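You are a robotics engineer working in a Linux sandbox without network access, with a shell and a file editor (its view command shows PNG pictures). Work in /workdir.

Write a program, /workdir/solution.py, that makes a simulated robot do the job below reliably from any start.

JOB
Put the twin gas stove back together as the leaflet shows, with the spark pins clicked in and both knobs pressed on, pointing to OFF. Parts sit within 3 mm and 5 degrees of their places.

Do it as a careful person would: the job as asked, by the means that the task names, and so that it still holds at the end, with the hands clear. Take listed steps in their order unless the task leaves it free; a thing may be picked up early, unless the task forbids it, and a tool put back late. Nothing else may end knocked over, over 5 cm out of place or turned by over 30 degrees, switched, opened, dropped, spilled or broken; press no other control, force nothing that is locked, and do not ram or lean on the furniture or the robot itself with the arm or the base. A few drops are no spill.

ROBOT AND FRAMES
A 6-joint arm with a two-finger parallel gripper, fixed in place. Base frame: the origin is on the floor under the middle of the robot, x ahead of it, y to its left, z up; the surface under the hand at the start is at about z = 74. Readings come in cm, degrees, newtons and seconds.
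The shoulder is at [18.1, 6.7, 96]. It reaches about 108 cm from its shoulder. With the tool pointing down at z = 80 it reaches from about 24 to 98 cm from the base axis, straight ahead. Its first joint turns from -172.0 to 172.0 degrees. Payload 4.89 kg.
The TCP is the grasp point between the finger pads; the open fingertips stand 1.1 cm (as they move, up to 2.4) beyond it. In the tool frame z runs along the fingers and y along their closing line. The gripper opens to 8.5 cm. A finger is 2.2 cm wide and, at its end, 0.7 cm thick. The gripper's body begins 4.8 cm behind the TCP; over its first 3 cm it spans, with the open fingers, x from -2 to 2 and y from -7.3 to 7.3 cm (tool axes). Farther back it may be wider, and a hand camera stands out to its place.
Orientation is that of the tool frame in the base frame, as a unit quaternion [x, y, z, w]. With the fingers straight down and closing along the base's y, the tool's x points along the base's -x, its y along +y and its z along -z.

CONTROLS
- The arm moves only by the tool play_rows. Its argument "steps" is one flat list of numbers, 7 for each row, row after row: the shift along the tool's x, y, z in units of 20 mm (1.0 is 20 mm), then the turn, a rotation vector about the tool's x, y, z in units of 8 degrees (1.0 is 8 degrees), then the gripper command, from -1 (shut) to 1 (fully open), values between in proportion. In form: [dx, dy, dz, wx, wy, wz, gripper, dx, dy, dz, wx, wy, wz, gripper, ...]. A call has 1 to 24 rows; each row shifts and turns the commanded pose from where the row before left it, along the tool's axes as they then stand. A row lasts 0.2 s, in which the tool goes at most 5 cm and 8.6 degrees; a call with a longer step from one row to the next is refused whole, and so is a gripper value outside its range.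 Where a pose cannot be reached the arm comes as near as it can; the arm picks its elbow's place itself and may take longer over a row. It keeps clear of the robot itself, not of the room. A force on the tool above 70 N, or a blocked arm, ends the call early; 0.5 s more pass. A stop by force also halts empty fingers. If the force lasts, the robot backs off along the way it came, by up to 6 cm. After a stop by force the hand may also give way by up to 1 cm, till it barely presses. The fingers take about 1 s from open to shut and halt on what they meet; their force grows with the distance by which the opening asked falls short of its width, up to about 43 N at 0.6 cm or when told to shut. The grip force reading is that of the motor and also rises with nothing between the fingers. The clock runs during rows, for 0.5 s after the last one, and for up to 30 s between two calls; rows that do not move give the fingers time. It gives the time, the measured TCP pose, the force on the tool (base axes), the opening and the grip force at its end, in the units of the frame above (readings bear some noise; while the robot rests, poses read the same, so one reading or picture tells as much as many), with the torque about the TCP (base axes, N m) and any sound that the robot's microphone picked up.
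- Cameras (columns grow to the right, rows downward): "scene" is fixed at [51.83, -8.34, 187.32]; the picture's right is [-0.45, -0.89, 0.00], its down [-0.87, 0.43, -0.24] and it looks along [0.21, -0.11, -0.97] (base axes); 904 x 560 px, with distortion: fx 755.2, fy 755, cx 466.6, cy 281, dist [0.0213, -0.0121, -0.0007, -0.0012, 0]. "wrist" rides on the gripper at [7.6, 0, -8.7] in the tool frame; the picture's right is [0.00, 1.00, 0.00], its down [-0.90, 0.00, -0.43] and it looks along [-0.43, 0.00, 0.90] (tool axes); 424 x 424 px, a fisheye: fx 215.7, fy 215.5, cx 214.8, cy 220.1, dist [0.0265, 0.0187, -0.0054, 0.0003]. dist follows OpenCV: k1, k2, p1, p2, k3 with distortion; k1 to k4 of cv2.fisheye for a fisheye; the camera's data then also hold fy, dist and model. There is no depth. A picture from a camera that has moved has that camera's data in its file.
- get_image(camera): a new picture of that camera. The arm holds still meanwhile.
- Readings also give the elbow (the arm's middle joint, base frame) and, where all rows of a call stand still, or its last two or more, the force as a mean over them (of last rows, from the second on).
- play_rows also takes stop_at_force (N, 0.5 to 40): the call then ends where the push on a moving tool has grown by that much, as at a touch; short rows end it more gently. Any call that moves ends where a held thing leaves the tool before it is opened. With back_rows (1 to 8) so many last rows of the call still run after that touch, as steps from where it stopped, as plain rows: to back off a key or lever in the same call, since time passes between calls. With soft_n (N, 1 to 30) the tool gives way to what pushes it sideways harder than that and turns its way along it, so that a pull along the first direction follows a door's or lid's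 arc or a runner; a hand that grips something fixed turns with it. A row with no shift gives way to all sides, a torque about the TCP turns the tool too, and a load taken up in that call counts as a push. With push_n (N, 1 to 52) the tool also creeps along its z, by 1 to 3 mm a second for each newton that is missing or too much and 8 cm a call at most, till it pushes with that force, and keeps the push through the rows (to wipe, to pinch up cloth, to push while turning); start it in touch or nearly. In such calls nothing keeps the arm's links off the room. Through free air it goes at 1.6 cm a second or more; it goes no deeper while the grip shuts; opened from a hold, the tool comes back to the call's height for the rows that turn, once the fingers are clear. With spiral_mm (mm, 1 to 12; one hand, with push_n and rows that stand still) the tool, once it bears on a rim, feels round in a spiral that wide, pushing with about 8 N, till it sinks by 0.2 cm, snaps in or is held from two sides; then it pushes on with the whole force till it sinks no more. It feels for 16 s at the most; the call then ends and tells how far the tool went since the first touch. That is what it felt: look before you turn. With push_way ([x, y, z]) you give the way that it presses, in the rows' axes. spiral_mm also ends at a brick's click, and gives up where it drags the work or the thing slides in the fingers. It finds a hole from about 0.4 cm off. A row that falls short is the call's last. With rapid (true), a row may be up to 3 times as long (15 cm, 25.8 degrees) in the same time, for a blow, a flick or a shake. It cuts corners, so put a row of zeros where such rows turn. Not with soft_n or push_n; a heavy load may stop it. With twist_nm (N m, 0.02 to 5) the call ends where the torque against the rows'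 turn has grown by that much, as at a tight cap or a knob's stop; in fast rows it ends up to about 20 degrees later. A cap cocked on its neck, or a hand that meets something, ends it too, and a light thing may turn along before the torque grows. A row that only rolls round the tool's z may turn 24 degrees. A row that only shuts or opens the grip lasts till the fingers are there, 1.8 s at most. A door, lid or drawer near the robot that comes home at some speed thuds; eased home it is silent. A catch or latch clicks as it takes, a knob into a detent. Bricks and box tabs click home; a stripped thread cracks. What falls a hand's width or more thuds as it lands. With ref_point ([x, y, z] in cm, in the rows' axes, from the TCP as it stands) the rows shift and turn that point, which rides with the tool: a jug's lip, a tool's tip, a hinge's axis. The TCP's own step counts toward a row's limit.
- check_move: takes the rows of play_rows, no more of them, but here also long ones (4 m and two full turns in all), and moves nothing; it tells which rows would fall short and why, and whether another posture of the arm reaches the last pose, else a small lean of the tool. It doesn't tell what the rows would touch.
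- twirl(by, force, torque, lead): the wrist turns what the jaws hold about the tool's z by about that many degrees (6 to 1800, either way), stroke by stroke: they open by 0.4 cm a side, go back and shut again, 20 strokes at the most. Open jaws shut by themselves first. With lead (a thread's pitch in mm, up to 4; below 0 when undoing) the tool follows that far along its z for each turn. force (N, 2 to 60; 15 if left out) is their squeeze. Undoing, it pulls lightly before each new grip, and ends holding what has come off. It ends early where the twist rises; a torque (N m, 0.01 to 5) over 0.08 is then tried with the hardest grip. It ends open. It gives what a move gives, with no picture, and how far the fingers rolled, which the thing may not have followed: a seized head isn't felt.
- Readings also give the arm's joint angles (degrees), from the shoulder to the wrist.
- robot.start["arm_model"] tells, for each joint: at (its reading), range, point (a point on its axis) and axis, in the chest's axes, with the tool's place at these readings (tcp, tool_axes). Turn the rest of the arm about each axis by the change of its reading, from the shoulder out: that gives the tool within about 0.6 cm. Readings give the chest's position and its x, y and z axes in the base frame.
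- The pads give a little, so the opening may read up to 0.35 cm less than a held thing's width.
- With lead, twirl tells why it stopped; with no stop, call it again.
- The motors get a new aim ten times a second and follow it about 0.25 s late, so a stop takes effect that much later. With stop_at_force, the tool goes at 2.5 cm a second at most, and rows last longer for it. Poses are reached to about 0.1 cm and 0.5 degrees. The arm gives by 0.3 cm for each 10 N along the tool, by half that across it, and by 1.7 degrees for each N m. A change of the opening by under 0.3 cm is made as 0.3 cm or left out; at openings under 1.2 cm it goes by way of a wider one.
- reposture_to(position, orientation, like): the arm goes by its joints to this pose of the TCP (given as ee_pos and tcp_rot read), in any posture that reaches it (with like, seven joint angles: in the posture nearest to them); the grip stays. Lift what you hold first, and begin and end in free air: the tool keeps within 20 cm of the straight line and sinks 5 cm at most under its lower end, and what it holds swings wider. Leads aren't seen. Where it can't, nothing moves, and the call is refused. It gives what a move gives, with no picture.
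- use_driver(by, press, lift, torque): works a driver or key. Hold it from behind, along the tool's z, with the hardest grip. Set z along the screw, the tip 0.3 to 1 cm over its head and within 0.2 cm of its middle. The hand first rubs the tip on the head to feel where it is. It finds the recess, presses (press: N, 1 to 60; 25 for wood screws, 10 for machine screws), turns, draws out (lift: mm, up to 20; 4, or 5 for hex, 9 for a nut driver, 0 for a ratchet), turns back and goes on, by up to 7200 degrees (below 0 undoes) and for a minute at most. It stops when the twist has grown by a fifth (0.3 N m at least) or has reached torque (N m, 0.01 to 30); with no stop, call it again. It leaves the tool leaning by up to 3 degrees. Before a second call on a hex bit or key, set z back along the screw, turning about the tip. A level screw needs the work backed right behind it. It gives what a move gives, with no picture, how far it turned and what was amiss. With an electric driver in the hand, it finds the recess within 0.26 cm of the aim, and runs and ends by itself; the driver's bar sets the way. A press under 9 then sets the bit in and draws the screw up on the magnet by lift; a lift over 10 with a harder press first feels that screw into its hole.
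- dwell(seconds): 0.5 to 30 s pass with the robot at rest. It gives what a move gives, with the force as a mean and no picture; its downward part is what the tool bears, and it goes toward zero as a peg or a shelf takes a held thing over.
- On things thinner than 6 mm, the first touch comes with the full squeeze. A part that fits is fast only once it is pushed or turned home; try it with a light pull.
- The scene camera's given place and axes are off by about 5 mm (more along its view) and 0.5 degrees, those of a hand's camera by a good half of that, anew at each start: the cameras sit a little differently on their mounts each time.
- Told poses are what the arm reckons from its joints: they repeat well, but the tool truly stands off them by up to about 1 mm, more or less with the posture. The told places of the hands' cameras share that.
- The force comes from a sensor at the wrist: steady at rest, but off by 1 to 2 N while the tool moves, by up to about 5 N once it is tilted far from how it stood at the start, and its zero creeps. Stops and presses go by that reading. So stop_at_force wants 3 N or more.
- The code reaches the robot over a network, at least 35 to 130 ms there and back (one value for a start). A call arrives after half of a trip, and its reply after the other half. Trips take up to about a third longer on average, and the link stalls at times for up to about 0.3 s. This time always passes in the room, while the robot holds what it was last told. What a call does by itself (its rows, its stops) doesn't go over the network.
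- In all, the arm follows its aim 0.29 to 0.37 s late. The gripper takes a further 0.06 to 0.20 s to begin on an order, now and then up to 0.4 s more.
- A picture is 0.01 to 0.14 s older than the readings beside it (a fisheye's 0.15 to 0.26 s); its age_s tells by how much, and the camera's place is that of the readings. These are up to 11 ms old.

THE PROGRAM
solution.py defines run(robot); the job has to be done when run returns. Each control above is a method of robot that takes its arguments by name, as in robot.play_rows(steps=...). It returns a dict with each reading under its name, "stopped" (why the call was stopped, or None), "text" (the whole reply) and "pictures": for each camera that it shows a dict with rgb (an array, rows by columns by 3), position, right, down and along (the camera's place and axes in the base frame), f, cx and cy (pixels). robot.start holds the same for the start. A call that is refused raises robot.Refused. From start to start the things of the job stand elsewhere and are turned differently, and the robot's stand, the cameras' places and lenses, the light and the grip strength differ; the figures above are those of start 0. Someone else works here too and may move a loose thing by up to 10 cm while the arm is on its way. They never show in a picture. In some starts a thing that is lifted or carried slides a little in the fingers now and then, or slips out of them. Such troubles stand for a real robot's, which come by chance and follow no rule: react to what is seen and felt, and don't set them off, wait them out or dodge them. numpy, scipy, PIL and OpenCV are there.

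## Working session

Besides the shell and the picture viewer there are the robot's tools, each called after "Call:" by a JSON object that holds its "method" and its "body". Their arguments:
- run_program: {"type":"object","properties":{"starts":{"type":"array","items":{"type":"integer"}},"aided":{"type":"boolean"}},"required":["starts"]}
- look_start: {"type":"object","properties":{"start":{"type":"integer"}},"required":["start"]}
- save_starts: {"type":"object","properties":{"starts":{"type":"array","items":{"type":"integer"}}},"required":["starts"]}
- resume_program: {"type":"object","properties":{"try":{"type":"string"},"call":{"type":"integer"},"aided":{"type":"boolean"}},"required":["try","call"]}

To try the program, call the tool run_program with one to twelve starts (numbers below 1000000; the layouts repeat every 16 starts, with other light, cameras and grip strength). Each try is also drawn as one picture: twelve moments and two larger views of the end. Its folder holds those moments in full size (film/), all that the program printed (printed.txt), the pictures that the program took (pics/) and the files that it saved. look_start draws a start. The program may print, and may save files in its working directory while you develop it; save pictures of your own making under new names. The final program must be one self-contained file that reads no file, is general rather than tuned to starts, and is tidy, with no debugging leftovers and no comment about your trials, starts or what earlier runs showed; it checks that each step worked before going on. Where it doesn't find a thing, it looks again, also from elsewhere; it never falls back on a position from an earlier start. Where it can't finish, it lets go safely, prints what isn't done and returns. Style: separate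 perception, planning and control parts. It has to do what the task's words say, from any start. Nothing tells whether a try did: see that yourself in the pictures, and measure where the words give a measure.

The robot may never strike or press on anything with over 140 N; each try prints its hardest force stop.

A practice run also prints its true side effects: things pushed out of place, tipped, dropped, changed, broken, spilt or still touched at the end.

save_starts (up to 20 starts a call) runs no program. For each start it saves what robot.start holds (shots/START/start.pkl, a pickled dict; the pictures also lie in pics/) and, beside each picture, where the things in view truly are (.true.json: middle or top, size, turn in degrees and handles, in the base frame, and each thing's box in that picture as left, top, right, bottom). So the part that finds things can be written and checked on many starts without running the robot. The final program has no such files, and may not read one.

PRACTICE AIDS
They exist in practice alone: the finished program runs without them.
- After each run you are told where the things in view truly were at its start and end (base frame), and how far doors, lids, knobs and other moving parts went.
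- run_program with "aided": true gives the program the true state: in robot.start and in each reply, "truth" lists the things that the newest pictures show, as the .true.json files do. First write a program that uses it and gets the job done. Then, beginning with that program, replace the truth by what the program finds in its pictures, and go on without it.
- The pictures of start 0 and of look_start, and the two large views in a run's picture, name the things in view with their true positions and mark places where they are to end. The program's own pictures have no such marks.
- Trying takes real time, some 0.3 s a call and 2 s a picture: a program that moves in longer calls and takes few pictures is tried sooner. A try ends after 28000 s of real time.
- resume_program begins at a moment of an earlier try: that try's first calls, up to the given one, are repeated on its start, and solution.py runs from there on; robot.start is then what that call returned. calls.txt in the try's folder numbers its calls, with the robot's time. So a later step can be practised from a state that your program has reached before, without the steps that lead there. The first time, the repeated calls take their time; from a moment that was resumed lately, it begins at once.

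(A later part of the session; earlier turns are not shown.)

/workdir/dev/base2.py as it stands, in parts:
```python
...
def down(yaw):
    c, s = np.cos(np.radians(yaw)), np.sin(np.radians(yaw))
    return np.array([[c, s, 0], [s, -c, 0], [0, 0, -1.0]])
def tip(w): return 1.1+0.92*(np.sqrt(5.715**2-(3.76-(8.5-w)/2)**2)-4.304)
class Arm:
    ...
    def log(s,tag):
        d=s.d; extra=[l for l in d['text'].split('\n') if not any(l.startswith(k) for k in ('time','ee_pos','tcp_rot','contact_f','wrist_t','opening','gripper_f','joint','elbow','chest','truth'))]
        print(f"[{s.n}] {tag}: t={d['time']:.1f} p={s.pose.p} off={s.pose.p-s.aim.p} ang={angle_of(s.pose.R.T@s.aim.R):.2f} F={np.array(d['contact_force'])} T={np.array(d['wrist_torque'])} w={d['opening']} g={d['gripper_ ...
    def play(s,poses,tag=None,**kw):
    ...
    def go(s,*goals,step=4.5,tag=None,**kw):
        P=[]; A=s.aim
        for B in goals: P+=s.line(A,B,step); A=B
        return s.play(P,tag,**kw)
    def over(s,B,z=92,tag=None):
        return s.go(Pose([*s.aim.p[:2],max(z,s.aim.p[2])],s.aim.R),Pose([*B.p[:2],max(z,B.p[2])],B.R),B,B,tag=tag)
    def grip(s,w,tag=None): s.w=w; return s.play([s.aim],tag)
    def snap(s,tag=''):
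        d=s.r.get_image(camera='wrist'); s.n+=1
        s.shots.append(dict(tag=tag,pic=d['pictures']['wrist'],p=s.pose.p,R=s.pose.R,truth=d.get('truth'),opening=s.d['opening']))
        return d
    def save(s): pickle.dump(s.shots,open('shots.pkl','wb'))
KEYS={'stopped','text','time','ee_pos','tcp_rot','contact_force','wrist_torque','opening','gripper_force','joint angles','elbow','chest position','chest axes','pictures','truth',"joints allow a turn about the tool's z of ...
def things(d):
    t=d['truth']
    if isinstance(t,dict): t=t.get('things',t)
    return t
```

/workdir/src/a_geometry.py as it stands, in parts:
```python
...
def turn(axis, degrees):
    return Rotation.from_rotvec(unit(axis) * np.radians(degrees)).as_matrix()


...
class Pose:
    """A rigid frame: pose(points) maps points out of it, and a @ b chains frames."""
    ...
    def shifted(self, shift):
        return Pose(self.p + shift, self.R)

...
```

```bash
cd /workdir; tail -n +16 runs/008_start8/printed.txt | cut -c1-330
```

```text
[ 71.77 -19.47  75.1 ]
[1] over: t=4.3 p=[ 73.14 -20.91  84.85] off=[-0.05 -0.02 -0.05] ang=0.03 F=[-0.1  0.9  0.4] T=[-0.13 -0.02  0.01] w=8.52 g=0.1 stop=None [] []
[2] grip: t=5.2 p=[ 73.14 -20.91  84.85] off=[-0.05 -0.02 -0.05] ang=0.03 F=[-0.1  0.7  0.6] T=[-0.1  -0.01  0.01] w=8.52 g=0.1 stop=None ['mean force: [-0.06, 0.66, 0.7]'] ['mean force']
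[3] near: t=6.2 p=[ 73.13 -20.92  82.58] off=[-0.06 -0.03 -0.02] ang=0.12 F=[-0.5  0.   0.1] T=[ 0.   -0.07  0.01] w=8.52 g=0.0 stop=None [] []
[4] touch: t=8.7 p=[ 73.16 -20.9   81.99] off=[-0.03 -0.01  0.59] ang=0.03 F=[0.  0.7 1.5] T=[-0.11 -0.04  0.  ] w=8.52 g=0.1 stop=stopped in row 10: the force on the tool changed by as much as was asked; the commanded pose now lies on the row's line, as far along as the tool got ["stopped in row 10: the force on the tool change
   w 8.5 tip model 1.0999154591346827 z 1.0900000000000034
[5] still: t=9.8 p=[ 73.16 -20.9   81.99] off=[0. 0. 0.] ang=0.00 F=[-0.2  0.6  1.1] T=[-0.09 -0.02  0.01] w=8.52 g=0.0 stop=None ['mean force: [-0.09, 0.74, 1.23]'] ['mean force']
[6] up: t=10.7 p=[ 73.13 -20.89  84.88] off=[-0.06 -0.   -0.02] ang=0.03 F=[ 0.1 -0.5  0.8] T=[ 0.08  0.02 -0.01] w=8.52 g=0.1 stop=None [] []
[7] grip: t=12.0 p=[ 73.13 -20.89  84.9 ] off=[-0.06 -0.    0.  ] ang=0.03 F=[ 0.6 -0.5  0.6] T=[ 0.07  0.09 -0.01] w=6.04 g=0.0 stop=None ['mean force: [0.27, -0.39, 0.77]'] ['mean force']
[8] near: t=12.9 p=[ 73.12 -20.91  83.35] off=[-0.07 -0.02 -0.01] ang=0.03 F=[0.7 0.3 0.2] T=[-0.04  0.1   0.01] w=6.04 g=0.0 stop=None [] []
[9] touch: t=15.4 p=[ 73.12 -20.89  82.79] off=[-0.07 -0.    0.63] ang=0.03 F=[-0.4  0.3  0.8] T=[-0.06 -0.08  0.03] w=6.04 g=0.2 stop=stopped in row 10: the force on the tool changed by as much as was asked; the commanded pose now lies on the row's line, as far along as the tool got ["stopped in row 10: the force on the tool ch
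   w 6 tip model 1.8638839299156311 z 1.8900000000000148
[10] still: t=16.5 p=[ 73.12 -20.89  82.79] off=[0. 0. 0.] ang=0.00 F=[-0.6  0.4  0.6] T=[-0.06 -0.08  0.  ] w=6.04 g=0.1 stop=None ['mean force: [-0.34, 0.3, 0.38]'] ['mean force']
[11] up: t=17.4 p=[ 73.24 -20.87  84.92] off=[0.05 0.02 0.02] ang=0.03 F=[0.9 0.  0.2] T=[ 0.02  0.13 -0.01] w=6.04 g=0.0 stop=None [] []
[12] grip: t=18.8 p=[ 73.24 -20.87  84.93] off=[0.05 0.02 0.03] ang=0.03 F=[0.7 0.  0.1] T=[ 0.    0.1  -0.01] w=4.44 g=0.0 stop=None ['mean force: [0.79, -0.23, 0.24]'] ['mean force']
[13] near: t=19.7 p=[ 73.26 -20.86  83.66] off=[0.07 0.03 0.  ] ang=0.03 F=[0.4 0.8 0.4] T=[-0.1   0.05  0.01] w=4.44 g=0.0 stop=None [] []
[14] touch: t=22.2 p=[ 73.22 -20.86  83.1 ] off=[0.03 0.03 0.64] ang=0.03 F=[0.7 0.  0.8] T=[-0.03  0.07  0.  ] w=4.44 g=0.1 stop=stopped in row 10: the force on the tool changed by as much as was asked; the commanded pose now lies on the row's line, as far along as the tool got ["stopped in row 10: the force on the tool changed
   w 4.4 tip model 2.157241625857833 z 2.200000000000003
[15] still: t=23.4 p=[ 73.23 -20.85  83.1 ] off=[0.01 0.01 0.  ] ang=0.00 F=[0.6 0.3 0.8] T=[-0.05  0.08 -0.01] w=4.44 g=0.0 stop=None ['mean force: [0.37, 0.05, 0.65]'] ['mean force']
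[16] up: t=24.3 p=[ 73.17 -20.92  84.83] off=[-0.02 -0.03 -0.07] ang=0.03 F=[0.  1.3 0.4] T=[-0.18 -0.01  0.  ] w=4.44 g=0.0 stop=None [] []
[17] grip: t=25.8 p=[ 73.17 -20.93  84.84] off=[-0.02 -0.04 -0.06] ang=0.03 F=[-0.5  1.1  0.4] T=[-0.15 -0.07 -0.01] w=2.04 g=0.1 stop=None ['mean force: [-0.54, 1.06, 0.33]'] ['mean force']
[18] near: t=26.7 p=[ 73.16 -20.9   83.88] off=[-0.03 -0.01  0.  ] ang=0.03 F=[0.2 0.7 0.7] T=[-0.09  0.03  0.  ] w=2.04 g=0.0 stop=None [] []
[19] touch: t=29.3 p=[ 73.15 -20.9   83.32] off=[-0.04 -0.01  0.64] ang=0.03 F=[ 0.8 -0.4  1.3] T=[0.05 0.07 0.  ] w=2.04 g=0.2 stop=stopped in row 10: the force on the tool changed by as much as was asked; the commanded pose now lies on the row's line, as far along as the tool got ["stopped in row 10: the force on the tool chan
   w 2 tip model 2.377142719932383 z 2.4200000000000017
[20] still: t=30.4 p=[ 73.15 -20.9   83.32] off=[0. 0. 0.] ang=0.00 F=[0.4 0.  1.1] T=[0.01 0.05 0.  ] w=2.04 g=0.1 stop=None ['mean force: [0.53, -0.08, 1.0]'] ['mean force']
[21] up: t=31.3 p=[ 73.24 -20.85  84.89] off=[ 0.05  0.04 -0.01] ang=0.03 F=[ 0.7  0.7 -0.1] T=[-0.09  0.09 -0.01] w=2.04 g=0.0 stop=None [] []
[22] grip: t=32.6 p=[ 73.23 -20.86  84.89] off=[ 0.04  0.03 -0.01] ang=0.03 F=[0.5 0.6 0. ] T=[-0.08  0.07 -0.02] w=0.0 g=30.9 stop=None ['mean force: [0.58, 0.68, -0.31]'] ['mean force']
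[23] near: t=33.5 p=[ 73.26 -20.85  83.85] off=[ 0.07  0.04 -0.03] ang=0.03 F=[ 0.  -0.7  0.3] T=[0.11 0.   0.  ] w=0.0 g=30.9 stop=None [] []
[24] touch: t=36.0 p=[ 73.23 -20.86  83.29] off=[0.04 0.03 0.61] ang=0.03 F=[ 0.5 -0.4  1.3] T=[0.04 0.03 0.  ] w=0.0 g=30.3 stop=stopped in row 10: the force on the tool changed by as much as was asked; the commanded pose now lies on the row's line, as far along as the tool got ["stopped in row 10: the force on the tool changed
   w 0 tip model 2.3787587177860545 z 2.390000000000015
[25] still: t=37.1 p=[ 73.23 -20.86  83.29] off=[0. 0. 0.] ang=0.00 F=[0.  0.  0.9] T=[ 0.   -0.02  0.  ] w=0.0 g=30.8 stop=None ['mean force: [0.03, -0.35, 1.11]'] ['mean force']
[26] up: t=38.0 p=[ 73.17 -20.89  84.89] off=[-0.02 -0.   -0.01] ang=0.16 F=[-0.3  0.5  0.6] T=[-0.06 -0.04 -0.01] w=0.0 g=30.0 stop=None [] []
[30] down: t=44.6 p=[61.25 -5.91 79.37] off=[-0.05 -0.01  0.02] ang=0.12 F=[-0.7 -0.4  0.8] T=[ 0.07 -0.11 -0.01] w=2.48 g=0.1 stop=None [] []
[31] shut: t=46.2 p=[61.26 -5.9  79.38] off=[-0.04  0.    0.03] ang=0.12 F=[ 0.1 -0.1  0.7] T=[ 0.08 -0.05  0.  ] w=0.79 g=41.6 stop=None ['mean force: [-0.59, -0.51, 0.62]'] ['mean force']
[32] lift1: t=47.3 p=[61.24 -5.9  80.39] off=[-0.06  0.    0.04] ang=0.16 F=[0.6 0.  0.3] T=[ 0.    0.08 -0.02] w=0.79 g=41.6 stop=None [] []
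[33] lift: t=48.4 p=[61.22 -5.88 89.32] off=[-0.08  0.02 -0.03] ang=0.03 F=[ 0.1 -0.1  0.4] T=[ 0.03  0.01 -0.01] w=0.79 g=42.0 stop=None [] []
[{'name': 'spark pin', 'centre': [61.2, -5.9, 87.0], 'size': [0.8, 0.8, 3.8], 'yaw': -135.0, 'tilt': 1, 'foot_top_z': [85.1, 88.9]}, {'name': 'spark pin', 'centre': [58.2, -9.0, 77.0], 'size': [0.8, 0.8, 3.8], 'yaw': -135.0, 'tilt': 0, 'foot_top_z': [75.1, 78.9]}]
[35] hover: t=51.2 p=[ 83.21 -16.07  87.12] off=[-0.02  0.01 -0.03] ang=0.16 F=[-0.4 -0.4  0.3] T=[ 0.05 -0.05  0.01] w=0.79 g=42.2 stop=None [] []
[37] in: t=53.5 p=[ 83.2  -16.06  86.32] off=[-0.03  0.02  1.67] ang=0.16 F=[1.3 0.  1.4] T=[0.   0.11 0.  ] w=0.79 g=41.5 stop=stopped in row 9: the force on the tool changed by as much as was asked; the commanded pose now lies on the row's line, as far along as the tool got ["stopped in row 9: the force on the tool changed by 
   depth 0.22746799106893434
[38] push 10: t=55.4 p=[ 83.18 -16.07  86.09] off=[-0.02 -0.01 -0.23] ang=0.00 F=[-1.2  0.6  9.1] T=[0.05 0.14 0.01] w=0.79 g=42.0 stop=None ['mean force: [-0.61, 0.61, 6.98]'] ['mean force']
   depth 0.4574679910689241
[39] push 20: t=57.4 p=[ 83.21 -16.05  85.63] off=[ 0.03  0.02 -0.46] ang=0.36 F=[-2.6  2.9 20. ] T=[0.1  0.18 0.  ] w=0.79 g=41.6 stop=None ['mean force: [-2.53, 1.72, 15.63]', 'heard: snap'] ['mean force', 'heard']
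   depth 0.9174679910689321
[40] push 35: t=59.3 p=[ 83.31 -16.1   85.16] off=[ 0.1  -0.05 -0.47] ang=0.38 F=[-2.6  2.5 31.2] T=[-0.08  0.22  0.  ] w=0.79 g=42.1 stop=None ['mean force: [-3.38, 2.38, 29.52]'] ['mean force']
   depth 1.387467991068931
[41] push 50: t=61.2 p=[ 83.33 -16.15  84.72] off=[ 0.02 -0.05 -0.44] ang=0.00 F=[-8.1  4.1 50.1] T=[ 0.05  0.42 -0.01] w=0.79 g=42.4 stop=None ['mean force: [-6.19, 2.75, 44.06]'] ['mean force']
   depth 1.8274679910689287
[{'name': 'spark pin', 'centre': [83.3, -16.1, 83.3], 'size': [0.8, 0.8, 3.8], 'yaw': -135.0, 'tilt': 1, 'foot_top_z': [81.4, 85.2]}, {'name': 'spark pin', 'centre': [58.2, -9.0, 77.0], 'size': [0.8, 0.8, 3.8], 'yaw': -135.0, 'tilt': 0, 'foot_top_z': [75.1, 78.9]}]
[43] open: t=63.4 p=[ 83.35 -16.15  84.73] off=[0.02 0.   0.01] ang=0.38 F=[-0.1 -0.5  0.5] T=[ 0.06 -0.01  0.  ] w=2.56 g=0.1 stop=None ['mean force: [0.12, -0.36, 0.72]'] ['mean force']
[44] up: t=64.5 p=[ 83.22 -16.1   86.94] off=[-0.11  0.05 -2.78] ang=0.72 F=[-0.3  0.3 -0.4] T=[-0.03 -0.04 -0.01] w=2.56 g=0.2 stop=None [] []
[{'name': 'spark pin', 'centre': [83.3, -16.1, 83.3], 'size': [0.8, 0.8, 3.8], 'yaw': -135.0, 'tilt': 2, 'foot_top_z': [81.4, 85.2]}, {'name': 'spark pin', 'centre': [58.2, -9.0, 77.0], 'size': [0.8, 0.8, 3.8], 'yaw': -135.0, 'tilt': 0, 'foot_top_z': [75.1, 78.9]}]
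[49] down: t=70.3 p=[58.   -8.9  78.89] off=[-0.2   0.1  -0.46] ang=0.84 F=[0.2 1.1 2.6] T=[-0.08  0.02  0.  ] w=2.56 g=0.0 stop=stopped in row 4: the force on the tool changed by as much as was asked; the commanded pose now lies on the row's line, as far along as the tool got ["stopped in row 4: the force on the tool changed by
[50] shut: t=71.8 p=[58.08 -8.91 78.93] off=[ 0.08 -0.01  0.04] ang=0.16 F=[2.3 3.  3.5] T=[-0.03 -0.11  0.  ] w=0.79 g=41.7 stop=None ['mean force: [1.43, 2.43, 3.34]'] ['mean force']
[51] lift1: t=73.1 p=[58.11 -8.92 80.07] off=[-0.09  0.08 -0.28] ang=0.46 F=[-0.8  4.7 -3.8] T=[ 0.16  0.11 -0.02] w=0.79 g=41.7 stop=None [] []
[52] lift: t=74.2 p=[58.21 -9.05 89.34] off=[ 0.01 -0.05 -0.01] ang=0.35 F=[-0.2 -0.1  0.3] T=[ 0.02 -0.02 -0.01] w=0.79 g=41.8 stop=None [] []
[{'name': 'spark pin', 'centre': [83.3, -16.1, 83.3], 'size': [0.8, 0.8, 3.8], 'yaw': -135.0, 'tilt': 1, 'foot_top_z': [81.4, 85.2]}, {'name': 'spark pin', 'centre': [58.3, -9.2, 87.4], 'size': [0.8, 0.8, 3.8], 'yaw': -135.0, 'tilt': 0, 'foot_top_z': [85.5, 89.3]}]
[54] hover: t=77.0 p=[ 68.4  -30.94  87.12] off=[ 0.02 -0.01 -0.03] ang=0.35 F=[0.3 0.4 1.3] T=[-0.05  0.05  0.  ] w=0.79 g=41.7 stop=None [] []
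[56] in: t=79.4 p=[ 68.37 -30.86  86.1 ] off=[-0.01  0.07  1.45] ang=0.27 F=[0.6 0.2 0. ] T=[0.05 0.06 0.  ] w=0.79 g=42.0 stop=stopped in row 9: the force on the tool changed by as much as was asked; the commanded pose now lies on the row's line, as far along as the tool got ["stopped in row 9: the force on the tool changed by 
   depth 0.4474679910689332
[57] push 10: t=81.3 p=[ 68.39 -30.87  85.63] off=[ 0.02 -0.01 -0.47] ang=0.23 F=[-3.7  3.8  8.1] T=[0.17 0.07 0.01] w=0.79 g=41.5 stop=None ['mean force: [-3.06, 3.59, 6.9]'] ['mean force']
   depth 0.9174679910689321
[58] push 20: t=83.3 p=[ 68.39 -30.87  85.22] off=[ 0.    0.   -0.41] ang=0.23 F=[-5.6  5.6 20. ] T=[0.14 0.13 0.01] w=0.79 g=42.1 stop=None ['mean force: [-4.79, 5.2, 15.6]', 'heard: snap'] ['mean force', 'heard']
   depth 1.3274679910689287
[59] push 35: t=85.2 p=[ 68.49 -30.99  84.82] off=[ 0.1  -0.12 -0.4 ] ang=0.60 F=[-3.3  5.  30.2] T=[-0.01  0.    0.  ] w=0.79 g=41.9 stop=None ['mean force: [-4.88, 5.94, 29.26]'] ['mean force']
   depth 1.7274679910689343
[60] push 50: t=87.1 p=[ 68.52 -31.01  84.71] off=[ 0.03 -0.02 -0.11] ang=0.11 F=[-7.6  8.3 50. ] T=[0.12 0.16 0.  ] w=0.79 g=42.0 stop=None ['mean force: [-6.77, 7.83, 46.17]'] ['mean force']
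   depth 1.8374679910689338
[{'name': 'spark pin', 'centre': [83.3, -16.1, 83.3], 'size': [0.8, 0.8, 3.8], 'yaw': -135.0, 'tilt': 1, 'foot_top_z': [81.4, 85.2]}, {'name': 'spark pin', 'centre': [68.5, -31.0, 83.3], 'size': [0.8, 0.8, 3.8], 'yaw': -137.0, 'tilt': 7, 'foot_top_z': [81.4, 85.2]}]
[62] open: t=89.5 p=[ 68.53 -31.01  84.72] off=[0.01 0.   0.01] ang=0.23 F=[-0.3  0.3 -0.4] T=[-0.04 -0.02  0.  ] w=2.56 g=0.2 stop=None ['mean force: [-0.39, 0.37, -0.34]'] ['mean force']
[63] up: t=90.6 p=[ 68.41 -30.97  87.25] off=[-0.11  0.04 -2.46] ang=0.59 F=[0.4 0.5 0.1] T=[-0.06  0.06 -0.02] w=2.56 g=0.1 stop=None [] []
[{'name': 'spark pin', 'centre': [83.3, -16.1, 83.3], 'size': [0.8, 0.8, 3.8], 'yaw': -135.0, 'tilt': 1, 'foot_top_z': [81.4, 85.2]}, {'name': 'spark pin', 'centre': [68.5, -31.0, 83.3], 'size': [0.8, 0.8, 3.8], 'yaw': -137.0, 'tilt': 7, 'foot_top_z': [81.4, 85.3]}]
```

View /workdir/runs/008_start8/film.png

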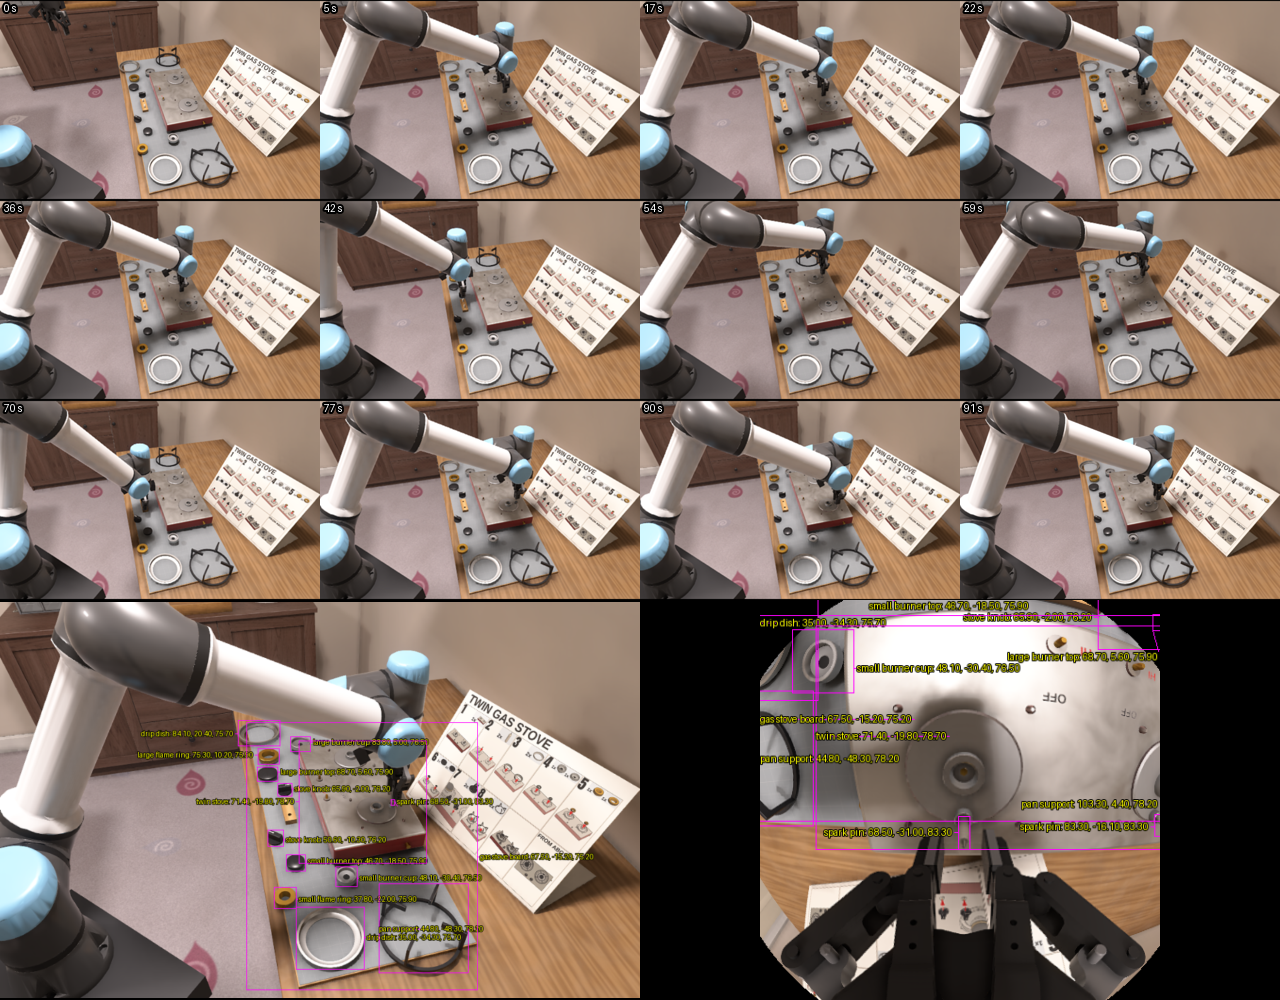

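```bash
cd /workdir; python - <<'EOF'
s=open('dev/base2.py').read()
s=s.replace("""stop={d['stopped']} {extra} {[k for k in d if k not in KEYS]}")""","""stop={(d['stopped'] or '')[:40]} {[e[:150] for e in extra if not e.startswith('stopped in')]}")""")
s=s.replace("1.1+0.92*","1.1+0.945*")
s=s.replace("    def grip(s,w","    def sync(s,tag='sync'):\n        s.play([s.aim],tag); s.aim=s.pose\n    def grip(s,w")
open('dev/base2.py','w').write(s)
EOF
cat > dev/p2.py <<'EOF'
def run(robot):
    a=Arm(robot); T=things(robot.start)
    pins=sorted([t['centre'] for t in T if t['name']=='spark pin'],key=lambda c:-c[0])
    Rs=turn(Z,-135); S=Pose([*np.mean(pins,0)[:2],75.1],Rs); S=S.shifted(Rs@[0,17,0]); print(S.p)
    spot=S([0,2,5.8]); a.grip(0); t=tip(0)
    a.over(Pose(spot+[0,0,4],down(135)),95,tag='over')
    def touch():
        a.go(Pose(spot+[0,0,t+.3],down(135)),tag='near'); a.go(Pose(spot+[0,0,t-.6],down(135)),step=0.1,stop_at_force=4,tag='touch')
    def up(n=4):
        for i in range(n): a.go(a.aim.shifted([0,0,.3]),tag='  up .3')
        a.go(a.aim.shifted([0,0,4]),tag='up 4'); a.sync()
    print('--- push_n'); touch(); a.play([a.aim]*10,'push',push_n=20); a.play([a.aim]*2,'still'); up()
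    print('--- push_n twice, open'); touch(); a.play([a.aim]*6,'push',push_n=20); a.play([a.aim]*6,'push',push_n=20); a.grip(1.5,'open'); a.play([a.aim]*2,'still'); up(2); a.grip(0)
    print('--- stop 20'); touch(); a.go(a.aim.shifted([0,0,-2]),step=.2,stop_at_force=20,tag='press'); a.play([a.aim]*2,'still'); up(1)
    print('--- plain'); touch()
    for i in range(4): a.go(a.aim.shifted([0,0,-.3]),tag='  down .3')
    up(0)
    print('--- push soft'); touch(); a.play([a.aim]*10,'push',push_n=30,soft_n=2); a.play([a.aim]*2,'still'); up(2)
    print('--- push then relax'); touch(); a.play([a.aim]*10,'push',push_n=30); a.play([a.aim]*8,'relax',push_n=1); up(1)
    for k,pin in enumerate(pins):
        a.grip(2.5)
        G=Pose([pin[0],pin[1],75.1+3.15-1.3+tip(.8)],down(135))
        a.over(G.shifted([0,0,4]),92); a.go(G,G,step=1,stop_at_force=10,tag='down')
        a.grip(0,'shut'); a.go(G.shifted([0,0,1.0]),step=.5,tag='lift1'); a.go(G.shifted([0,0,10]),tag='lift')
        sock=S([10.5*(2*k-1)+.15*k,5.7+.15*k,7.2]); H=Pose(sock+[0,0,G.p[2]-75.1],down(135))
        a.over(H.shifted([0,0,.6]),92,tag='hover')
        a.go(H.shifted([0,0,-1.9]),step=.15,stop_at_force=4,tag='in'); print('   depth',H.p[2]-a.pose.p[2])
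        if k==0: a.play([a.aim]*10,'push',push_n=25,soft_n=2)
        else: a.play([a.aim]*10,'spiral',push_n=25,spiral_mm=4)
        print('   depth',H.p[2]-a.pose.p[2])
        d=a.snap('pushed'); print([t for t in things(d) if t['name']=='spark pin'])
        a.grip(2.5,'open'); a.go(a.aim.shifted([0,0,6]),tag='up'); a.sync(); d=a.snap('left'); print([t for t in things(d) if t['name']=='spark pin'])
    a.save()
EOF
cat src/a_geometry.py dev/base2.py dev/p2.py > solution.py
```

```text
(no output)
```

Call:
{"method": "run_program", "body": {"starts": [8], "aided": true}}

```text
start 8: the program ran to its end; ended at 116 s after 81 calls; force stops 0; side effects: none; picture: runs/009_start8/film.png
truly, at the start (base frame, cm): drip dish middle [84.1, 20.4, 75.7], turned 130.0 degrees; large burner cup middle [83.8, 5.0, 76.5], turned 45.0 degrees; large flame ring middle [75.3, 10.3, 75.9], turned -135.0 degrees; large burner top middle [68.7, 5.7, 75.9], turned 167.0 degrees; pan support middle [103.3, 4.5, 78.2], turned -57.0 degrees; drip dish middle [35.0, -34.3, 75.7], turned -135.0 degrees; small burner cup middle [48.1, -30.4, 76.5], turned -135.0 degrees; small flame ring middle [37.8, -22.0, 75.9], turned -112.0 degrees; small burner top middle [46.7, -18.5, 75.9], turned 12.0 degrees; pan support middle [44.8, -48.3, 78.2], turned -43.0 degrees; spark pin middle [61.3, -5.9, 77.0], turned -135.0 degrees; stove knob middle [65.9, -2.0, 76.2], turned -135.0 degrees; spark pin middle [58.2, -9.0, 77.0], turned -135.0 degrees; stove knob middle [50.6, -10.3, 76.2], turned 2.0 degrees
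truly, at the end (base frame, cm): drip dish middle [84.1, 20.4, 75.7], turned 130.0 degrees; large burner cup middle [83.8, 5.0, 76.5], turned 45.0 degrees; large flame ring middle [75.3, 10.2, 75.9], turned -135.0 degrees; large burner top middle [68.7, 5.7, 75.9], turned 167.0 degrees; pan support middle [103.3, 4.4, 78.2], turned -57.0 degrees; drip dish middle [35.0, -34.3, 75.7], turned -135.0 degrees; small burner cup middle [48.1, -30.4, 76.5], turned -135.0 degrees; small flame ring middle [37.8, -22.0, 75.9], turned -112.0 degrees; small burner top middle [46.7, -18.5, 75.9], turned 12.0 degrees; pan support middle [44.8, -48.3, 78.2], turned -43.0 degrees; spark pin middle [83.2, -16.1, 83.3], turned -135.0 degrees; stove knob middle [65.9, -2.0, 76.2], turned -135.0 degrees; spark pin middle [68.4, -31.0, 83.3], turned -137.0 degrees; stove knob middle [50.6, -10.3, 76.2], turned 2.0 degrees; twin stove middle [71.4, -19.8, 78.7], turned -135.0 degrees; gas stove board middle [67.5, -15.2, 75.2], turned -135.0 degrees
'name': 'spark pin', 'centre': [83.2, -16.1, 83.3], 'size': [0.8, 0.8, 3.8], 'yaw': -135.0, 'tilt': 0, 'foot_top_z': [81.4, 85.2]}, {'name': 'spark pin', 'centre': [58.2, -9.0, 77.0], 'size': [0.8, 0.8, 3.8], 'yaw': -135.0, 'tilt': 0, 'foot_top_z': [75.1, 78.9]}]
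[70] down: t=100.2 p=[58.19 -9.01 79.39] off=[-0.01 -0.01  0.01] ang=0.23 F=[0.2 0.  0.4] T=[0.   0.03 0.  ] w=2.56 g=0.2 stop= []
[71] shut: t=101.7 p=[58.19 -9.01 79.39] off=[-0.01 -0.01  0.01] ang=0.23 F=[0.1 0.  0.6] T=[0.01 0.02 0.  ] w=0.79 g=42.0 stop= ['mean force: [0.17, -0.07, 0.42]']
[72] lift1: t=102.8 p=[58.17 -9.   80.37] off=[-0.03  0.   -0.01] ang=0.23 F=[0.  0.5 0.1] T=[-0.06  0.01 -0.01] w=0.79 g=41.6 stop= []
[73] lift: t=104.0 p=[58.2  -9.   89.37] off=[ 0.    0.   -0.01] ang=0.23 F=[ 0.3 -0.1 -0.5] T=[ 0.02  0.05 -0.01] w=0.79 g=42.1 stop= []
[74] hover: t=106.8 p=[ 68.39 -31.17  87.17] off=[ 0.01 -0.03 -0.01] ang=0.23 F=[ 0.6 -0.3  0. ] T=[ 0.04  0.09 -0.01] w=0.79 g=41.3 stop= []
[75] in: t=109.0 p=[ 68.46 -31.05  86.45] off=[0.08 0.09 1.77] ang=0.41 F=[2.1 2.  1.1] T=[ 0.07 -0.02  0.  ] w=0.79 g=41.6 stop=stopped in row 8: the force on the tool  []
   depth 0.13272527343492868
[76] spiral: t=112.2 p=[ 68.5  -30.98  85.68] off=[ 0.04  0.07 -0.77] ang=0.99 F=[1.3 1.3 2.2] T=[0.01 0.06 0.  ] w=0.79 g=41.8 stop=stopped in row 10: it sank and bears aga ['mean force: [0.09, 2.98, 10.95]', 'the tool went since the first touch: [0.06, 0.09, -0.72]', 'heard: snap']
   depth 0.9027252734349247
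[{'name': 'spark pin', 'centre': [83.2, -16.1, 83.3], 'size': [0.8, 0.8, 3.8], 'yaw': -135.0, 'tilt': 0, 'foot_top_z': [81.4, 85.2]}, {'name': 'spark pin', 'centre': [68.4, -31.0, 83.3], 'size': [0.8, 0.8, 3.8], 'yaw': -137.0, 'tilt': 3, 'foot_top_z': [81.4, 85.2]}]
[78] open: t=113.5 p=[ 68.52 -31.    85.58] off=[ 0.02 -0.02 -0.1 ] ang=0.00 F=[ 0.8  0.5 -0.3] T=[-0.07  0.11  0.  ] w=2.56 g=0.1 stop= ['mean force: [0.72, 0.49, 0.15]']
[79] up: t=114.7 p=[ 68.51 -30.98  91.58] off=[ 0.01  0.   -0.1 ] ang=0.16 F=[0.9 0.4 0.4] T=[-0.05  0.13 -0.02] w=2.56 g=0.0 stop= []
[80] sync: t=115.6 p=[ 68.51 -30.99  91.63] off=[ 0.01 -0.01 -0.05] ang=0.00 F=[0.6 0.1 0.3] T=[-0.01  0.09 -0.02] w=2.56 g=0.0 stop= ['mean force: [0.92, 0.28, 0.3]']
[{'name': 'spark pin', 'centre': [83.2, -16.1, 83.3], 'size': [0.8, 0.8, 3.8], 'yaw': -135.0, 'tilt': 0, 'foot_top_z': [81.4, 85.2]}, {'name': 'spark pin', 'centre': [68.4, -31.0, 83.3], 'size': [0.8, 0.8, 3.8], 'yaw': -137.0, 'tilt': 3, 'foot_top_z': [81.4, 85.2]}]
```

```bash
cd /workdir; cat $(ls -d runs/* | tail -1)/printed.txt | cut -c1-300
```

```text
[ 71.77 -19.47  75.1 ]
[2] over: t=6.2 p=[ 73.13 -20.87  84.83] off=[-0.06  0.02 -0.07] ang=0.25 F=[-0.5  0.1  0.3] T=[-0.01 -0.08  0.01] w=0.0 g=32.1 stop= []
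--- push_n
[3] near: t=7.2 p=[ 73.13 -20.87  83.62] off=[-0.06  0.02  0.01] ang=0.25 F=[0.7 0.2 1. ] T=[-0.03  0.1   0.  ] w=0.0 g=32.3 stop= []
[4] touch: t=9.2 p=[ 73.14 -20.85  83.3 ] off=[-0.05  0.04  0.59] ang=0.25 F=[0.3 0.1 0.6] T=[-0.04  0.01  0.  ] w=0.0 g=32.1 stop=stopped in row 7: the force on the tool  []
[5] push: t=11.9 p=[ 73.14 -20.85  83.3 ] off=[0. 0. 0.] ang=0.11 F=[-3.8  2.1 19.1] T=[ 0.15  0.16 -0.02] w=0.0 g=32.1 stop= ['mean force: [-3.9, 2.24, 18.06]']
[6] still: t=13.0 p=[ 73.14 -20.85  83.3 ] off=[0. 0. 0.] ang=0.00 F=[-3.7  1.7 19.3] T=[0.19 0.25 0.  ] w=0.0 g=31.8 stop= ['mean force: [-4.11, 2.37, 19.18]']
[7]   up .3: t=13.9 p=[ 73.14 -20.85  83.3 ] off=[ 0.   0.  -0.3] ang=0.00 F=[-3.5  1.7 13. ] T=[-0.04 -0.03  0.02] w=0.0 g=32.3 stop= []
[8]   up .3: t=14.9 p=[ 73.15 -20.85  83.3 ] off=[ 0.01  0.   -0.6 ] ang=0.11 F=[-1.1  1.1  6.6] T=[-0.06  0.05  0.02] w=0.0 g=32.6 stop= []
[9]   up .3: t=15.8 p=[ 73.15 -20.85  83.3 ] off=[ 0.01  0.   -0.9 ] ang=0.11 F=[0.4 0.4 0.8] T=[-0.05  0.04  0.01] w=0.0 g=31.9 stop= []
[10]   up .3: t=16.7 p=[ 73.12 -20.86  83.6 ] off=[-0.02 -0.01 -0.9 ] ang=0.11 F=[0.1 0.1 0.2] T=[-0.01  0.01 -0.01] w=0.0 g=32.0 stop= []
[11] up 4: t=17.6 p=[ 73.14 -20.86  87.62] off=[ 0.   -0.01 -0.88] ang=0.11 F=[ 0.3 -0.4 -0.3] T=[ 0.07  0.04 -0.01] w=0.0 g=32.3 stop= []
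[12] sync: t=18.5 p=[ 73.15 -20.86  87.6 ] off=[ 0.01 -0.01 -0.9 ] ang=0.11 F=[ 0.2 -0.3 -0.7] T=[0.06 0.02 0.  ] w=0.0 g=32.3 stop= ['mean force: [0.39, -0.47, -0.39]']
--- push_n twice, open
[13] near: t=19.4 p=[ 73.16 -20.87  83.62] off=[-0.03  0.02  0.01] ang=0.33 F=[0.4 0.5 0.9] T=[-0.07  0.05  0.01] w=0.0 g=32.4 stop= []
[14] touch: t=21.4 p=[ 73.2  -20.88  83.3 ] off=[0.01 0.01 0.59] ang=0.33 F=[0.2 0.3 0.8] T=[-0.05  0.    0.01] w=0.0 g=32.5 stop=stopped in row 7: the force on the tool  []
[15] push: t=23.4 p=[ 73.2  -20.88  83.3 ] off=[0. 0. 0.] ang=0.16 F=[-3.1  2.3 19.4] T=[0.04 0.3  0.01] w=0.0 g=32.3 stop= ['mean force: [-3.75, 2.22, 16.99]']
[16] push: t=25.3 p=[ 73.2  -20.88  83.3 ] off=[0. 0. 0.] ang=0.00 F=[-4.   2.3 19.6] T=[0.13 0.2  0.01] w=0.0 g=31.9 stop= ['mean force: [-4.37, 2.54, 19.71]']
[17] open: t=27.0 p=[ 73.19 -20.89  83.34] off=[-0.01 -0.01  0.04] ang=0.16 F=[-0.1  0.2  2. ] T=[-0.08  0.06  0.  ] w=1.48 g=0.0 stop= ['mean force: [-0.07, 0.28, 2.07]']
[18] still: t=28.1 p=[ 73.2  -20.88  83.34] off=[0.   0.   0.04] ang=0.16 F=[-0.3  0.3  2. ] T=[-0.08  0.02  0.  ] w=1.48 g=0.1 stop= ['mean force: [-0.07, 0.28, 1.98]']
[19]   up .3: t=29.0 p=[ 73.21 -20.87  83.33] off=[ 0.01  0.01 -0.27] ang=0.00 F=[-3.5  2.7 16. ] T=[-0.11  0.05  0.02] w=1.48 g=0.3 stop= []
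[20]   up .3: t=29.9 p=[ 73.21 -20.87  83.33] off=[ 0.01  0.01 -0.57] ang=0.00 F=[-1.9  1.3  9.8] T=[-0.09  0.04  0.02] w=1.48 g=0.1 stop= []
[21] up 4: t=30.8 p=[ 73.16 -20.87  86.92] off=[-0.04  0.01 -0.98] ang=0.16 F=[-0.2  1.1 -0.3] T=[-0.16 -0.02 -0.01] w=1.48 g=0.0 stop= []
[22] sync: t=31.8 p=[ 73.17 -20.87  86.92] off=[-0.03  0.01 -0.98] ang=0.16 F=[-0.3  1.  -0.4] T=[-0.14 -0.04 -0.01] w=1.48 g=0.1 stop= ['mean force: [-0.27, 1.1, -0.29]']
--- stop 20
[24] near: t=34.2 p=[ 73.21 -20.91  83.65] off=[ 0.02 -0.02  0.04] ang=0.50 F=[0.1 0.1 0.6] T=[0.01 0.02 0.01] w=0.0 g=33.4 stop= []
[25] touch: t=36.5 p=[ 73.19 -20.87  83.28] off=[0.   0.02 0.57] ang=0.50 F=[0.2 0.3 0.6] T=[-0.05 -0.01  0.  ] w=0.0 g=33.4 stop=stopped in row 9: the force on the tool  []
[26] press: t=38.4 p=[ 73.19 -20.87  83.28] off=[0. 0. 2.] ang=0.11 F=[0.6 0.1 1.1] T=[-0.04  0.01 -0.01] w=0.0 g=34.0 stop=stopped in row 7: the force on the tool  []
[27] still: t=39.5 p=[ 73.18 -20.87  83.28] off=[-0.01  0.    0.  ] ang=0.11 F=[-0.2  0.3  0. ] T=[-0.03 -0.03  0.  ] w=0.0 g=33.8 stop= ['mean force: [0.21, 0.3, 0.74]']
[28]   up .3: t=40.5 p=[ 73.19 -20.88  83.55] off=[ 0.   -0.01 -0.03] ang=0.11 F=[0.2 0.4 0.4] T=[-0.05  0.02 -0.01] w=0.0 g=34.0 stop= []
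[29] up 4: t=41.4 p=[ 73.2  -20.86  87.57] off=[ 0.01  0.01 -0.01] ang=0.11 F=[-0.2  0.2  0. ] T=[-0.02 -0.03 -0.02] w=0.0 g=33.9 stop= []
[30] sync: t=42.3 p=[ 73.2  -20.87  87.53] off=[ 0.01  0.   -0.05] ang=0.11 F=[-0.2  0.6  0. ] T=[-0.08 -0.02 -0.02] w=0.0 g=34.0 stop= ['mean force: [-0.07, 0.3, 0.01]']
--- plain
[31] near: t=43.2 p=[ 73.22 -20.89  83.63] off=[ 0.03 -0.    0.02] ang=0.25 F=[0.6 0.7 0.2] T=[-0.09  0.09  0.01] w=0.0 g=33.5 stop= []
[32] touch: t=45.2 p=[ 73.17 -20.92  83.29] off=[-0.02 -0.03  0.58] ang=0.25 F=[ 0.4 -0.7  1.5] T=[0.1  0.03 0.  ] w=0.0 g=33.4 stop=stopped in row 7: the force on the tool  []
[33]   down .3: t=46.1 p=[ 73.17 -20.91  83.29] off=[0.   0.01 0.3 ] ang=0.11 F=[-1.6  0.2  7.3] T=[0.08 0.   0.  ] w=0.0 g=33.9 stop= []
[34]   down .3: t=47.1 p=[ 73.17 -20.92  83.29] off=[0.  0.  0.6] ang=0.11 F=[-3.2  1.5 13.9] T=[ 0.07  0.08 -0.01] w=0.0 g=33.5 stop= []
[35]   down .3: t=48.0 p=[ 73.17 -20.92  83.29] off=[0.  0.  0.9] ang=0.11 F=[-3.2  1.5 19.4] T=[ 0.2   0.27 -0.02] w=0.0 g=31.8 stop= []
[36]   down .3: t=48.9 p=[ 73.17 -20.92  83.29] off=[0.  0.  1.2] ang=0.11 F=[-7.3  3.5 26.9] T=[0.04 0.01 0.01] w=0.0 g=34.1 stop= []
[37] up 4: t=49.8 p=[ 73.12 -20.86  86.02] off=[-0.05  0.06 -0.07] ang=0.16 F=[-0.2  0.2  0.8] T=[-0.01 -0.02 -0.01] w=0.0 g=34.0 stop= []
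[38] sync: t=50.7 p=[ 73.15 -20.88  86.05] off=[-0.02  0.04 -0.04] ang=0.00 F=[0.1 0.  0.3] T=[ 0.01  0.03 -0.01] w=0.0 g=34.3 stop= ['mean force: [0.16, -0.17, 0.37]']
--- push soft
[39] near: t=51.6 p=[ 73.21 -20.92  83.65] off=[ 0.02 -0.03  0.04] ang=0.25 F=[-0.5  0.4  0.4] T=[-0.04 -0.07  0.01] w=0.0 g=33.8 stop= []
[40] touch: t=53.7 p=[ 73.17 -20.88  83.31] off=[-0.02  0.01  0.6 ] ang=0.25 F=[0.4 0.2 0.8] T=[-0.03  0.06  0.01] w=0.0 g=33.5 stop=stopped in row 8: the force on the tool  []
[41] push: t=56.4 p=[ 73.17 -20.88  83.31] off=[0. 0. 0.] ang=0.11 F=[ 3.8 -0.6 29. ] T=[0.07 0.25 0.  ] w=0.0 g=33.4 stop= ['mean force: [-0.89, 1.42, 25.43]']
[42] still: t=57.5 p=[ 73.17 -20.88  83.31] off=[0. 0. 0.] ang=0.00 F=[ 4.2 -0.8 28.7] T=[ 0.06  0.26 -0.01] w=0.0 g=34.0 stop= ['mean force: [3.17, -0.02, 29.16]']
[43]   up .3: t=58.4 p=[ 73.17 -20.88  83.31] off=[ 0.   0.  -0.3] ang=0.00 F=[ 3.8 -1.2 23.2] T=[ 0.16 -0.01  0.03] w=0.0 g=33.3 stop= []
[44]   up .3: t=59.4 p=[ 73.17 -20.88  83.31] off=[ 0.   0.  -0.6] ang=0.00 F=[ 6.7 -2.3 15.9] T=[0.08 0.   0.02] w=0.0 g=32.5 stop= []
[45] up 4: t=60.3 p=[ 72.94 -20.81  86.35] off=[-0.23  0.07 -1.56] ang=0.70 F=[0.2 0.5 0.3] T=[-0.07  0.04 -0.02] w=0.0 g=33.7 stop= []
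[46] sync: t=61.2 p=[ 72.95 -20.82  86.36] off=[-0.22  0.06 -1.55] ang=0.70 F=[0.1 0.6 0.1] T=[-0.09  0.03 -0.02] w=0.0 g=33.8 stop= ['mean force: [0.16, 0.56, 0.04]']
--- push then relax
[47] near: t=62.1 p=[ 73.25 -20.85  83.71] off=[0.06 0.04 0.1 ] ang=0.34 F=[0.9 0.4 0.4] T=[-0.04  0.12  0.  ] w=0.0 g=34.1 stop= []
[48] touch: t=64.2 p=[ 73.23 -20.85  83.29] off=[0.04 0.04 0.58] ang=0.34 F=[0.3 0.3 0.9] T=[-0.06  0.03  0.  ] w=0.0 g=34.1 stop=stopped in row 8: the force on the tool  []
[49] push: t=66.9 p=[ 73.24 -20.85  83.29] off=[0.01 0.   0.  ] ang=0.16 F=[-8.2  5.2 30.6] T=[-0.24  0.1   0.02] w=0.0 g=33.9 stop= ['mean force: [-5.52, 3.77, 26.1]']
[50] relax: t=69.2 p=[ 73.24 -20.85  83.29] off=[0. 0. 0.] ang=0.16 F=[0.2 0.2 0.9] T=[-0.02  0.04  0.  ] w=0.0 g=33.6 stop= ['mean force: [-0.53, 0.88, 4.53]']
[51]   up .3: t=70.1 p=[ 73.23 -20.85  83.6 ] off=[-0.01  0.    0.01] ang=0.16 F=[ 0.3 -0.3  0.6] T=[ 0.05  0.05 -0.01] w=0.0 g=33.2 stop= []
[52] up 4: t=71.0 p=[ 73.22 -20.83  87.62] off=[-0.02  0.02  0.03] ang=0.16 F=[-0.4  0.6  1. ] T=[-0.08 -0.06  0.  ] w=0.0 g=33.7 stop= []
[53] sync: t=72.0 p=[ 73.21 -20.83  87.67] off=[-0.03  0.02  0.08] ang=0.00 F=[-0.3  0.7  0.4] T=[-0.08 -0.04 -0.02] w=0.0 g=33.6 stop= ['mean force: [-0.48, 0.48, 0.44]']
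[56] down: t=78.5 p=[61.35 -5.87 79.33] off=[ 0.05  0.03 -0.05] ang=0.18 F=[0.1 0.2 0.2] T=[-0.02  0.02  0.01] w=2.48 g=0.0 stop= []
[57] shut: t=80.0 p=[61.36 -5.87 79.33] off=[ 0.06  0.03 -0.05] ang=0.18 F=[-0.1  0.2  0.1] T=[-0.02 -0.01  0.  ] w=0.79 g=41.8 stop= ['mean force: [-0.02, 0.22, 0.22]']
[58] lift1: t=81.1 p=[61.34 -5.86 80.32] off=[ 0.04  0.04 -0.06] ang=0.18 F=[ 0.2 -0.4  0.3] T=[ 0.06  0.03 -0.01] w=0.79 g=41.8 stop= []
[59] lift: t=82.2 p=[61.3  -5.87 89.37] off=[ 0.    0.03 -0.01] ang=0.18 F=[0.2 0.5 0.8] T=[-0.06  0.05 -0.01] w=0.79 g=42.1 stop= []
[60] hover: t=84.9 p=[ 83.24 -16.1   87.15] off=[ 0.01 -0.02 -0.03] ang=0.18 F=[ 0.2  0.4 -0.1] T=[-0.06  0.03  0.  ] w=0.79 g=42.4 stop= []
[61] in: t=87.0 p=[ 83.27 -16.04  86.4 ] off=[0.04 0.04 1.72] ang=0.18 F=[1.6 0.1 0.8] T=[0.08 0.04 0.  ] w=0.79 g=41.6 stop=stopped in row 8: the force on the tool  []
   depth 0.18272527343492584
[62] push: t=89.8 p=[ 83.24 -16.06  85.6 ] off=[-0.03 -0.02 -0.8 ] ang=0.69 F=[ 0.7 -0.4 23.4] T=[0.01 0.09 0.01] w=0.79 g=42.3 stop= ['mean force: [-0.62, 1.42, 18.13]', 'heard: snap']
   depth 0.9827252734349372
[{'name': 'spark pin', 'centre': [83.2, -16.1, 83.3], 'size': [0.8, 0.8, 3.8], 'yaw': -135.0, 'tilt': 0, 'foot_top_z': [81.4, 85.2]}, {'name': 'spark pin', 'centre': [58.2, -9.0, 77.0], 'size': [0.8, 0.8, 3.8], 'yaw': -135.0, 'tilt': 0, 'foot_top_z': [75.1, 78.9]}]
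[64] open: t=92.0 p=[ 83.24 -16.05  85.6 ] off=[0.   0.01 0.  ] ang=0.00 F=[0.4 0.3 0.4] T=[-0.03  0.06  0.  ] w=2.56 g=0.1 stop= ['mean force: [0.27, 0.12, 0.51]']
[65] up: t=93.1 p=[ 83.15 -15.96  90.27] off=[-0.09  0.1  -1.33] ang=0.81 F=[-0.9 -0.3 -0.3] T=[ 0.04 -0.13 -0.02] w=2.56 g=0.1 stop= []
[66] sync: t=94.0 p=[ 83.15 -15.96  90.25] off=[-0.09  0.1  -1.35] ang=0.81 F=[-0.7 -0.2  0. ] T=[ 0.04 -0.11 -0.01] w=2.56 g=0.1 stop= ['mean force: [-0.7, -0.18, -0.09]']
[{'name': 'spark pin', 'centre': [83.2, -16.1, 83.3], 'size': [0.8, 0.8, 3.8], 'yaw': -135.0, 'tilt': 0, 'foot_top_z': [81.4, 85.2]}, {'name': 'spark pin', 'centre': [58.2, -9.0, 77.0], 'size': [0.8, 0.8, 3.8], 'yaw': -135.0, 'tilt': 0, 'foot_top_z': [75.1, 78.9]}]
[70] down: t=100.2 p=[58.19 -9.01 79.39] off=[-0.01 -0.01  0.01] ang=0.23 F=[0.2 0.  0.4] T=[0.   0.03 0.  ] w=2.56 g=0.2 stop= []
[71] shut: t=101.7 p=[58.19 -9.01 79.39] off=[-0.01 -0.01  0.01] ang=0.23 F=[0.1 0.  0.6] T=[0.01 0.02 0.  ] w=0.79 g=42.0 stop= ['mean force: [0.17, -0.07, 0.42]']
[72] lift1: t=102.8 p=[58.17 -9.   80.37] off=[-0.03  0.   -0.01] ang=0.23 F=[0.  0.5 0.1] T=[-0.06  0.01 -0.01] w=0.79 g=41.6 stop= []
[73] lift: t=104.0 p=[58.2  -9.   89.37] off=[ 0.    0.   -0.01] ang=0.23 F=[ 0.3 -0.1 -0.5] T=[ 0.02  0.05 -0.01] w=0.79 g=42.1 stop= []
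[74] hover: t=106.8 p=[ 68.39 -31.17  87.17] off=[ 0.01 -0.03 -0.01] ang=0.23 F=[ 0.6 -0.3  0. ] T=[ 0.04  0.09 -0.01] w=0.79 g=41.3 stop= []
[75] in: t=109.0 p=[ 68.46 -31.05  86.45] off=[0.08 0.09 1.77] ang=0.41 F=[2.1 2.  1.1] T=[ 0.07 -0.02  0.  ] w=0.79 g=41.6 stop=stopped in row 8: the force on the tool  []
   depth 0.13272527343492868
[76] spiral: t=112.2 p=[ 68.5  -30.98  85.68] off=[ 0.04  0.07 -0.77] ang=0.99 F=[1.3 1.3 2.2] T=[0.01 0.06 0.  ] w=0.79 g=41.8 stop=stopped in row 10: it sank and bears aga ['mean force: [0.09, 2.98, 10.95]', 'the tool went since the first touch: [0.06, 0.09, -0.72]', 'heard: snap']
   depth 0.9027252734349247
[{'name': 'spark pin', 'centre': [83.2, -16.1, 83.3], 'size': [0.8, 0.8, 3.8], 'yaw': -135.0, 'tilt': 0, 'foot_top_z': [81.4, 85.2]}, {'name': 'spark pin', 'centre': [68.4, -31.0, 83.3], 'size': [0.8, 0.8, 3.8], 'yaw': -137.0, 'tilt': 3, 'foot_top_z': [81.4, 85.2]}]
[78] open: t=113.5 p=[ 68.52 -31.    85.58] off=[ 0.02 -0.02 -0.1 ] ang=0.00 F=[ 0.8  0.5 -0.3] T=[-0.07  0.11  0.  ] w=2.56 g=0.1 stop= ['mean force: [0.72, 0.49, 0.15]']
[79] up: t=114.7 p=[ 68.51 -30.98  91.58] off=[ 0.01  0.   -0.1 ] ang=0.16 F=[0.9 0.4 0.4] T=[-0.05  0.13 -0.02] w=2.56 g=0.0 stop= []
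[80] sync: t=115.6 p=[ 68.51 -30.99  91.63] off=[ 0.01 -0.01 -0.05] ang=0.00 F=[0.6 0.1 0.3] T=[-0.01  0.09 -0.02] w=2.56 g=0.0 stop= ['mean force: [0.92, 0.28, 0.3]']
[{'name': 'spark pin', 'centre': [83.2, -16.1, 83.3], 'size': [0.8, 0.8, 3.8], 'yaw': -135.0, 'tilt': 0, 'foot_top_z': [81.4, 85.2]}, {'name': 'spark pin', 'centre': [68.4, -31.0, 83.3], 'size': [0.8, 0.8, 3.8], 'yaw': -137.0, 'tilt': 3, 'foot_top_z': [81.4, 85.2]}]
```

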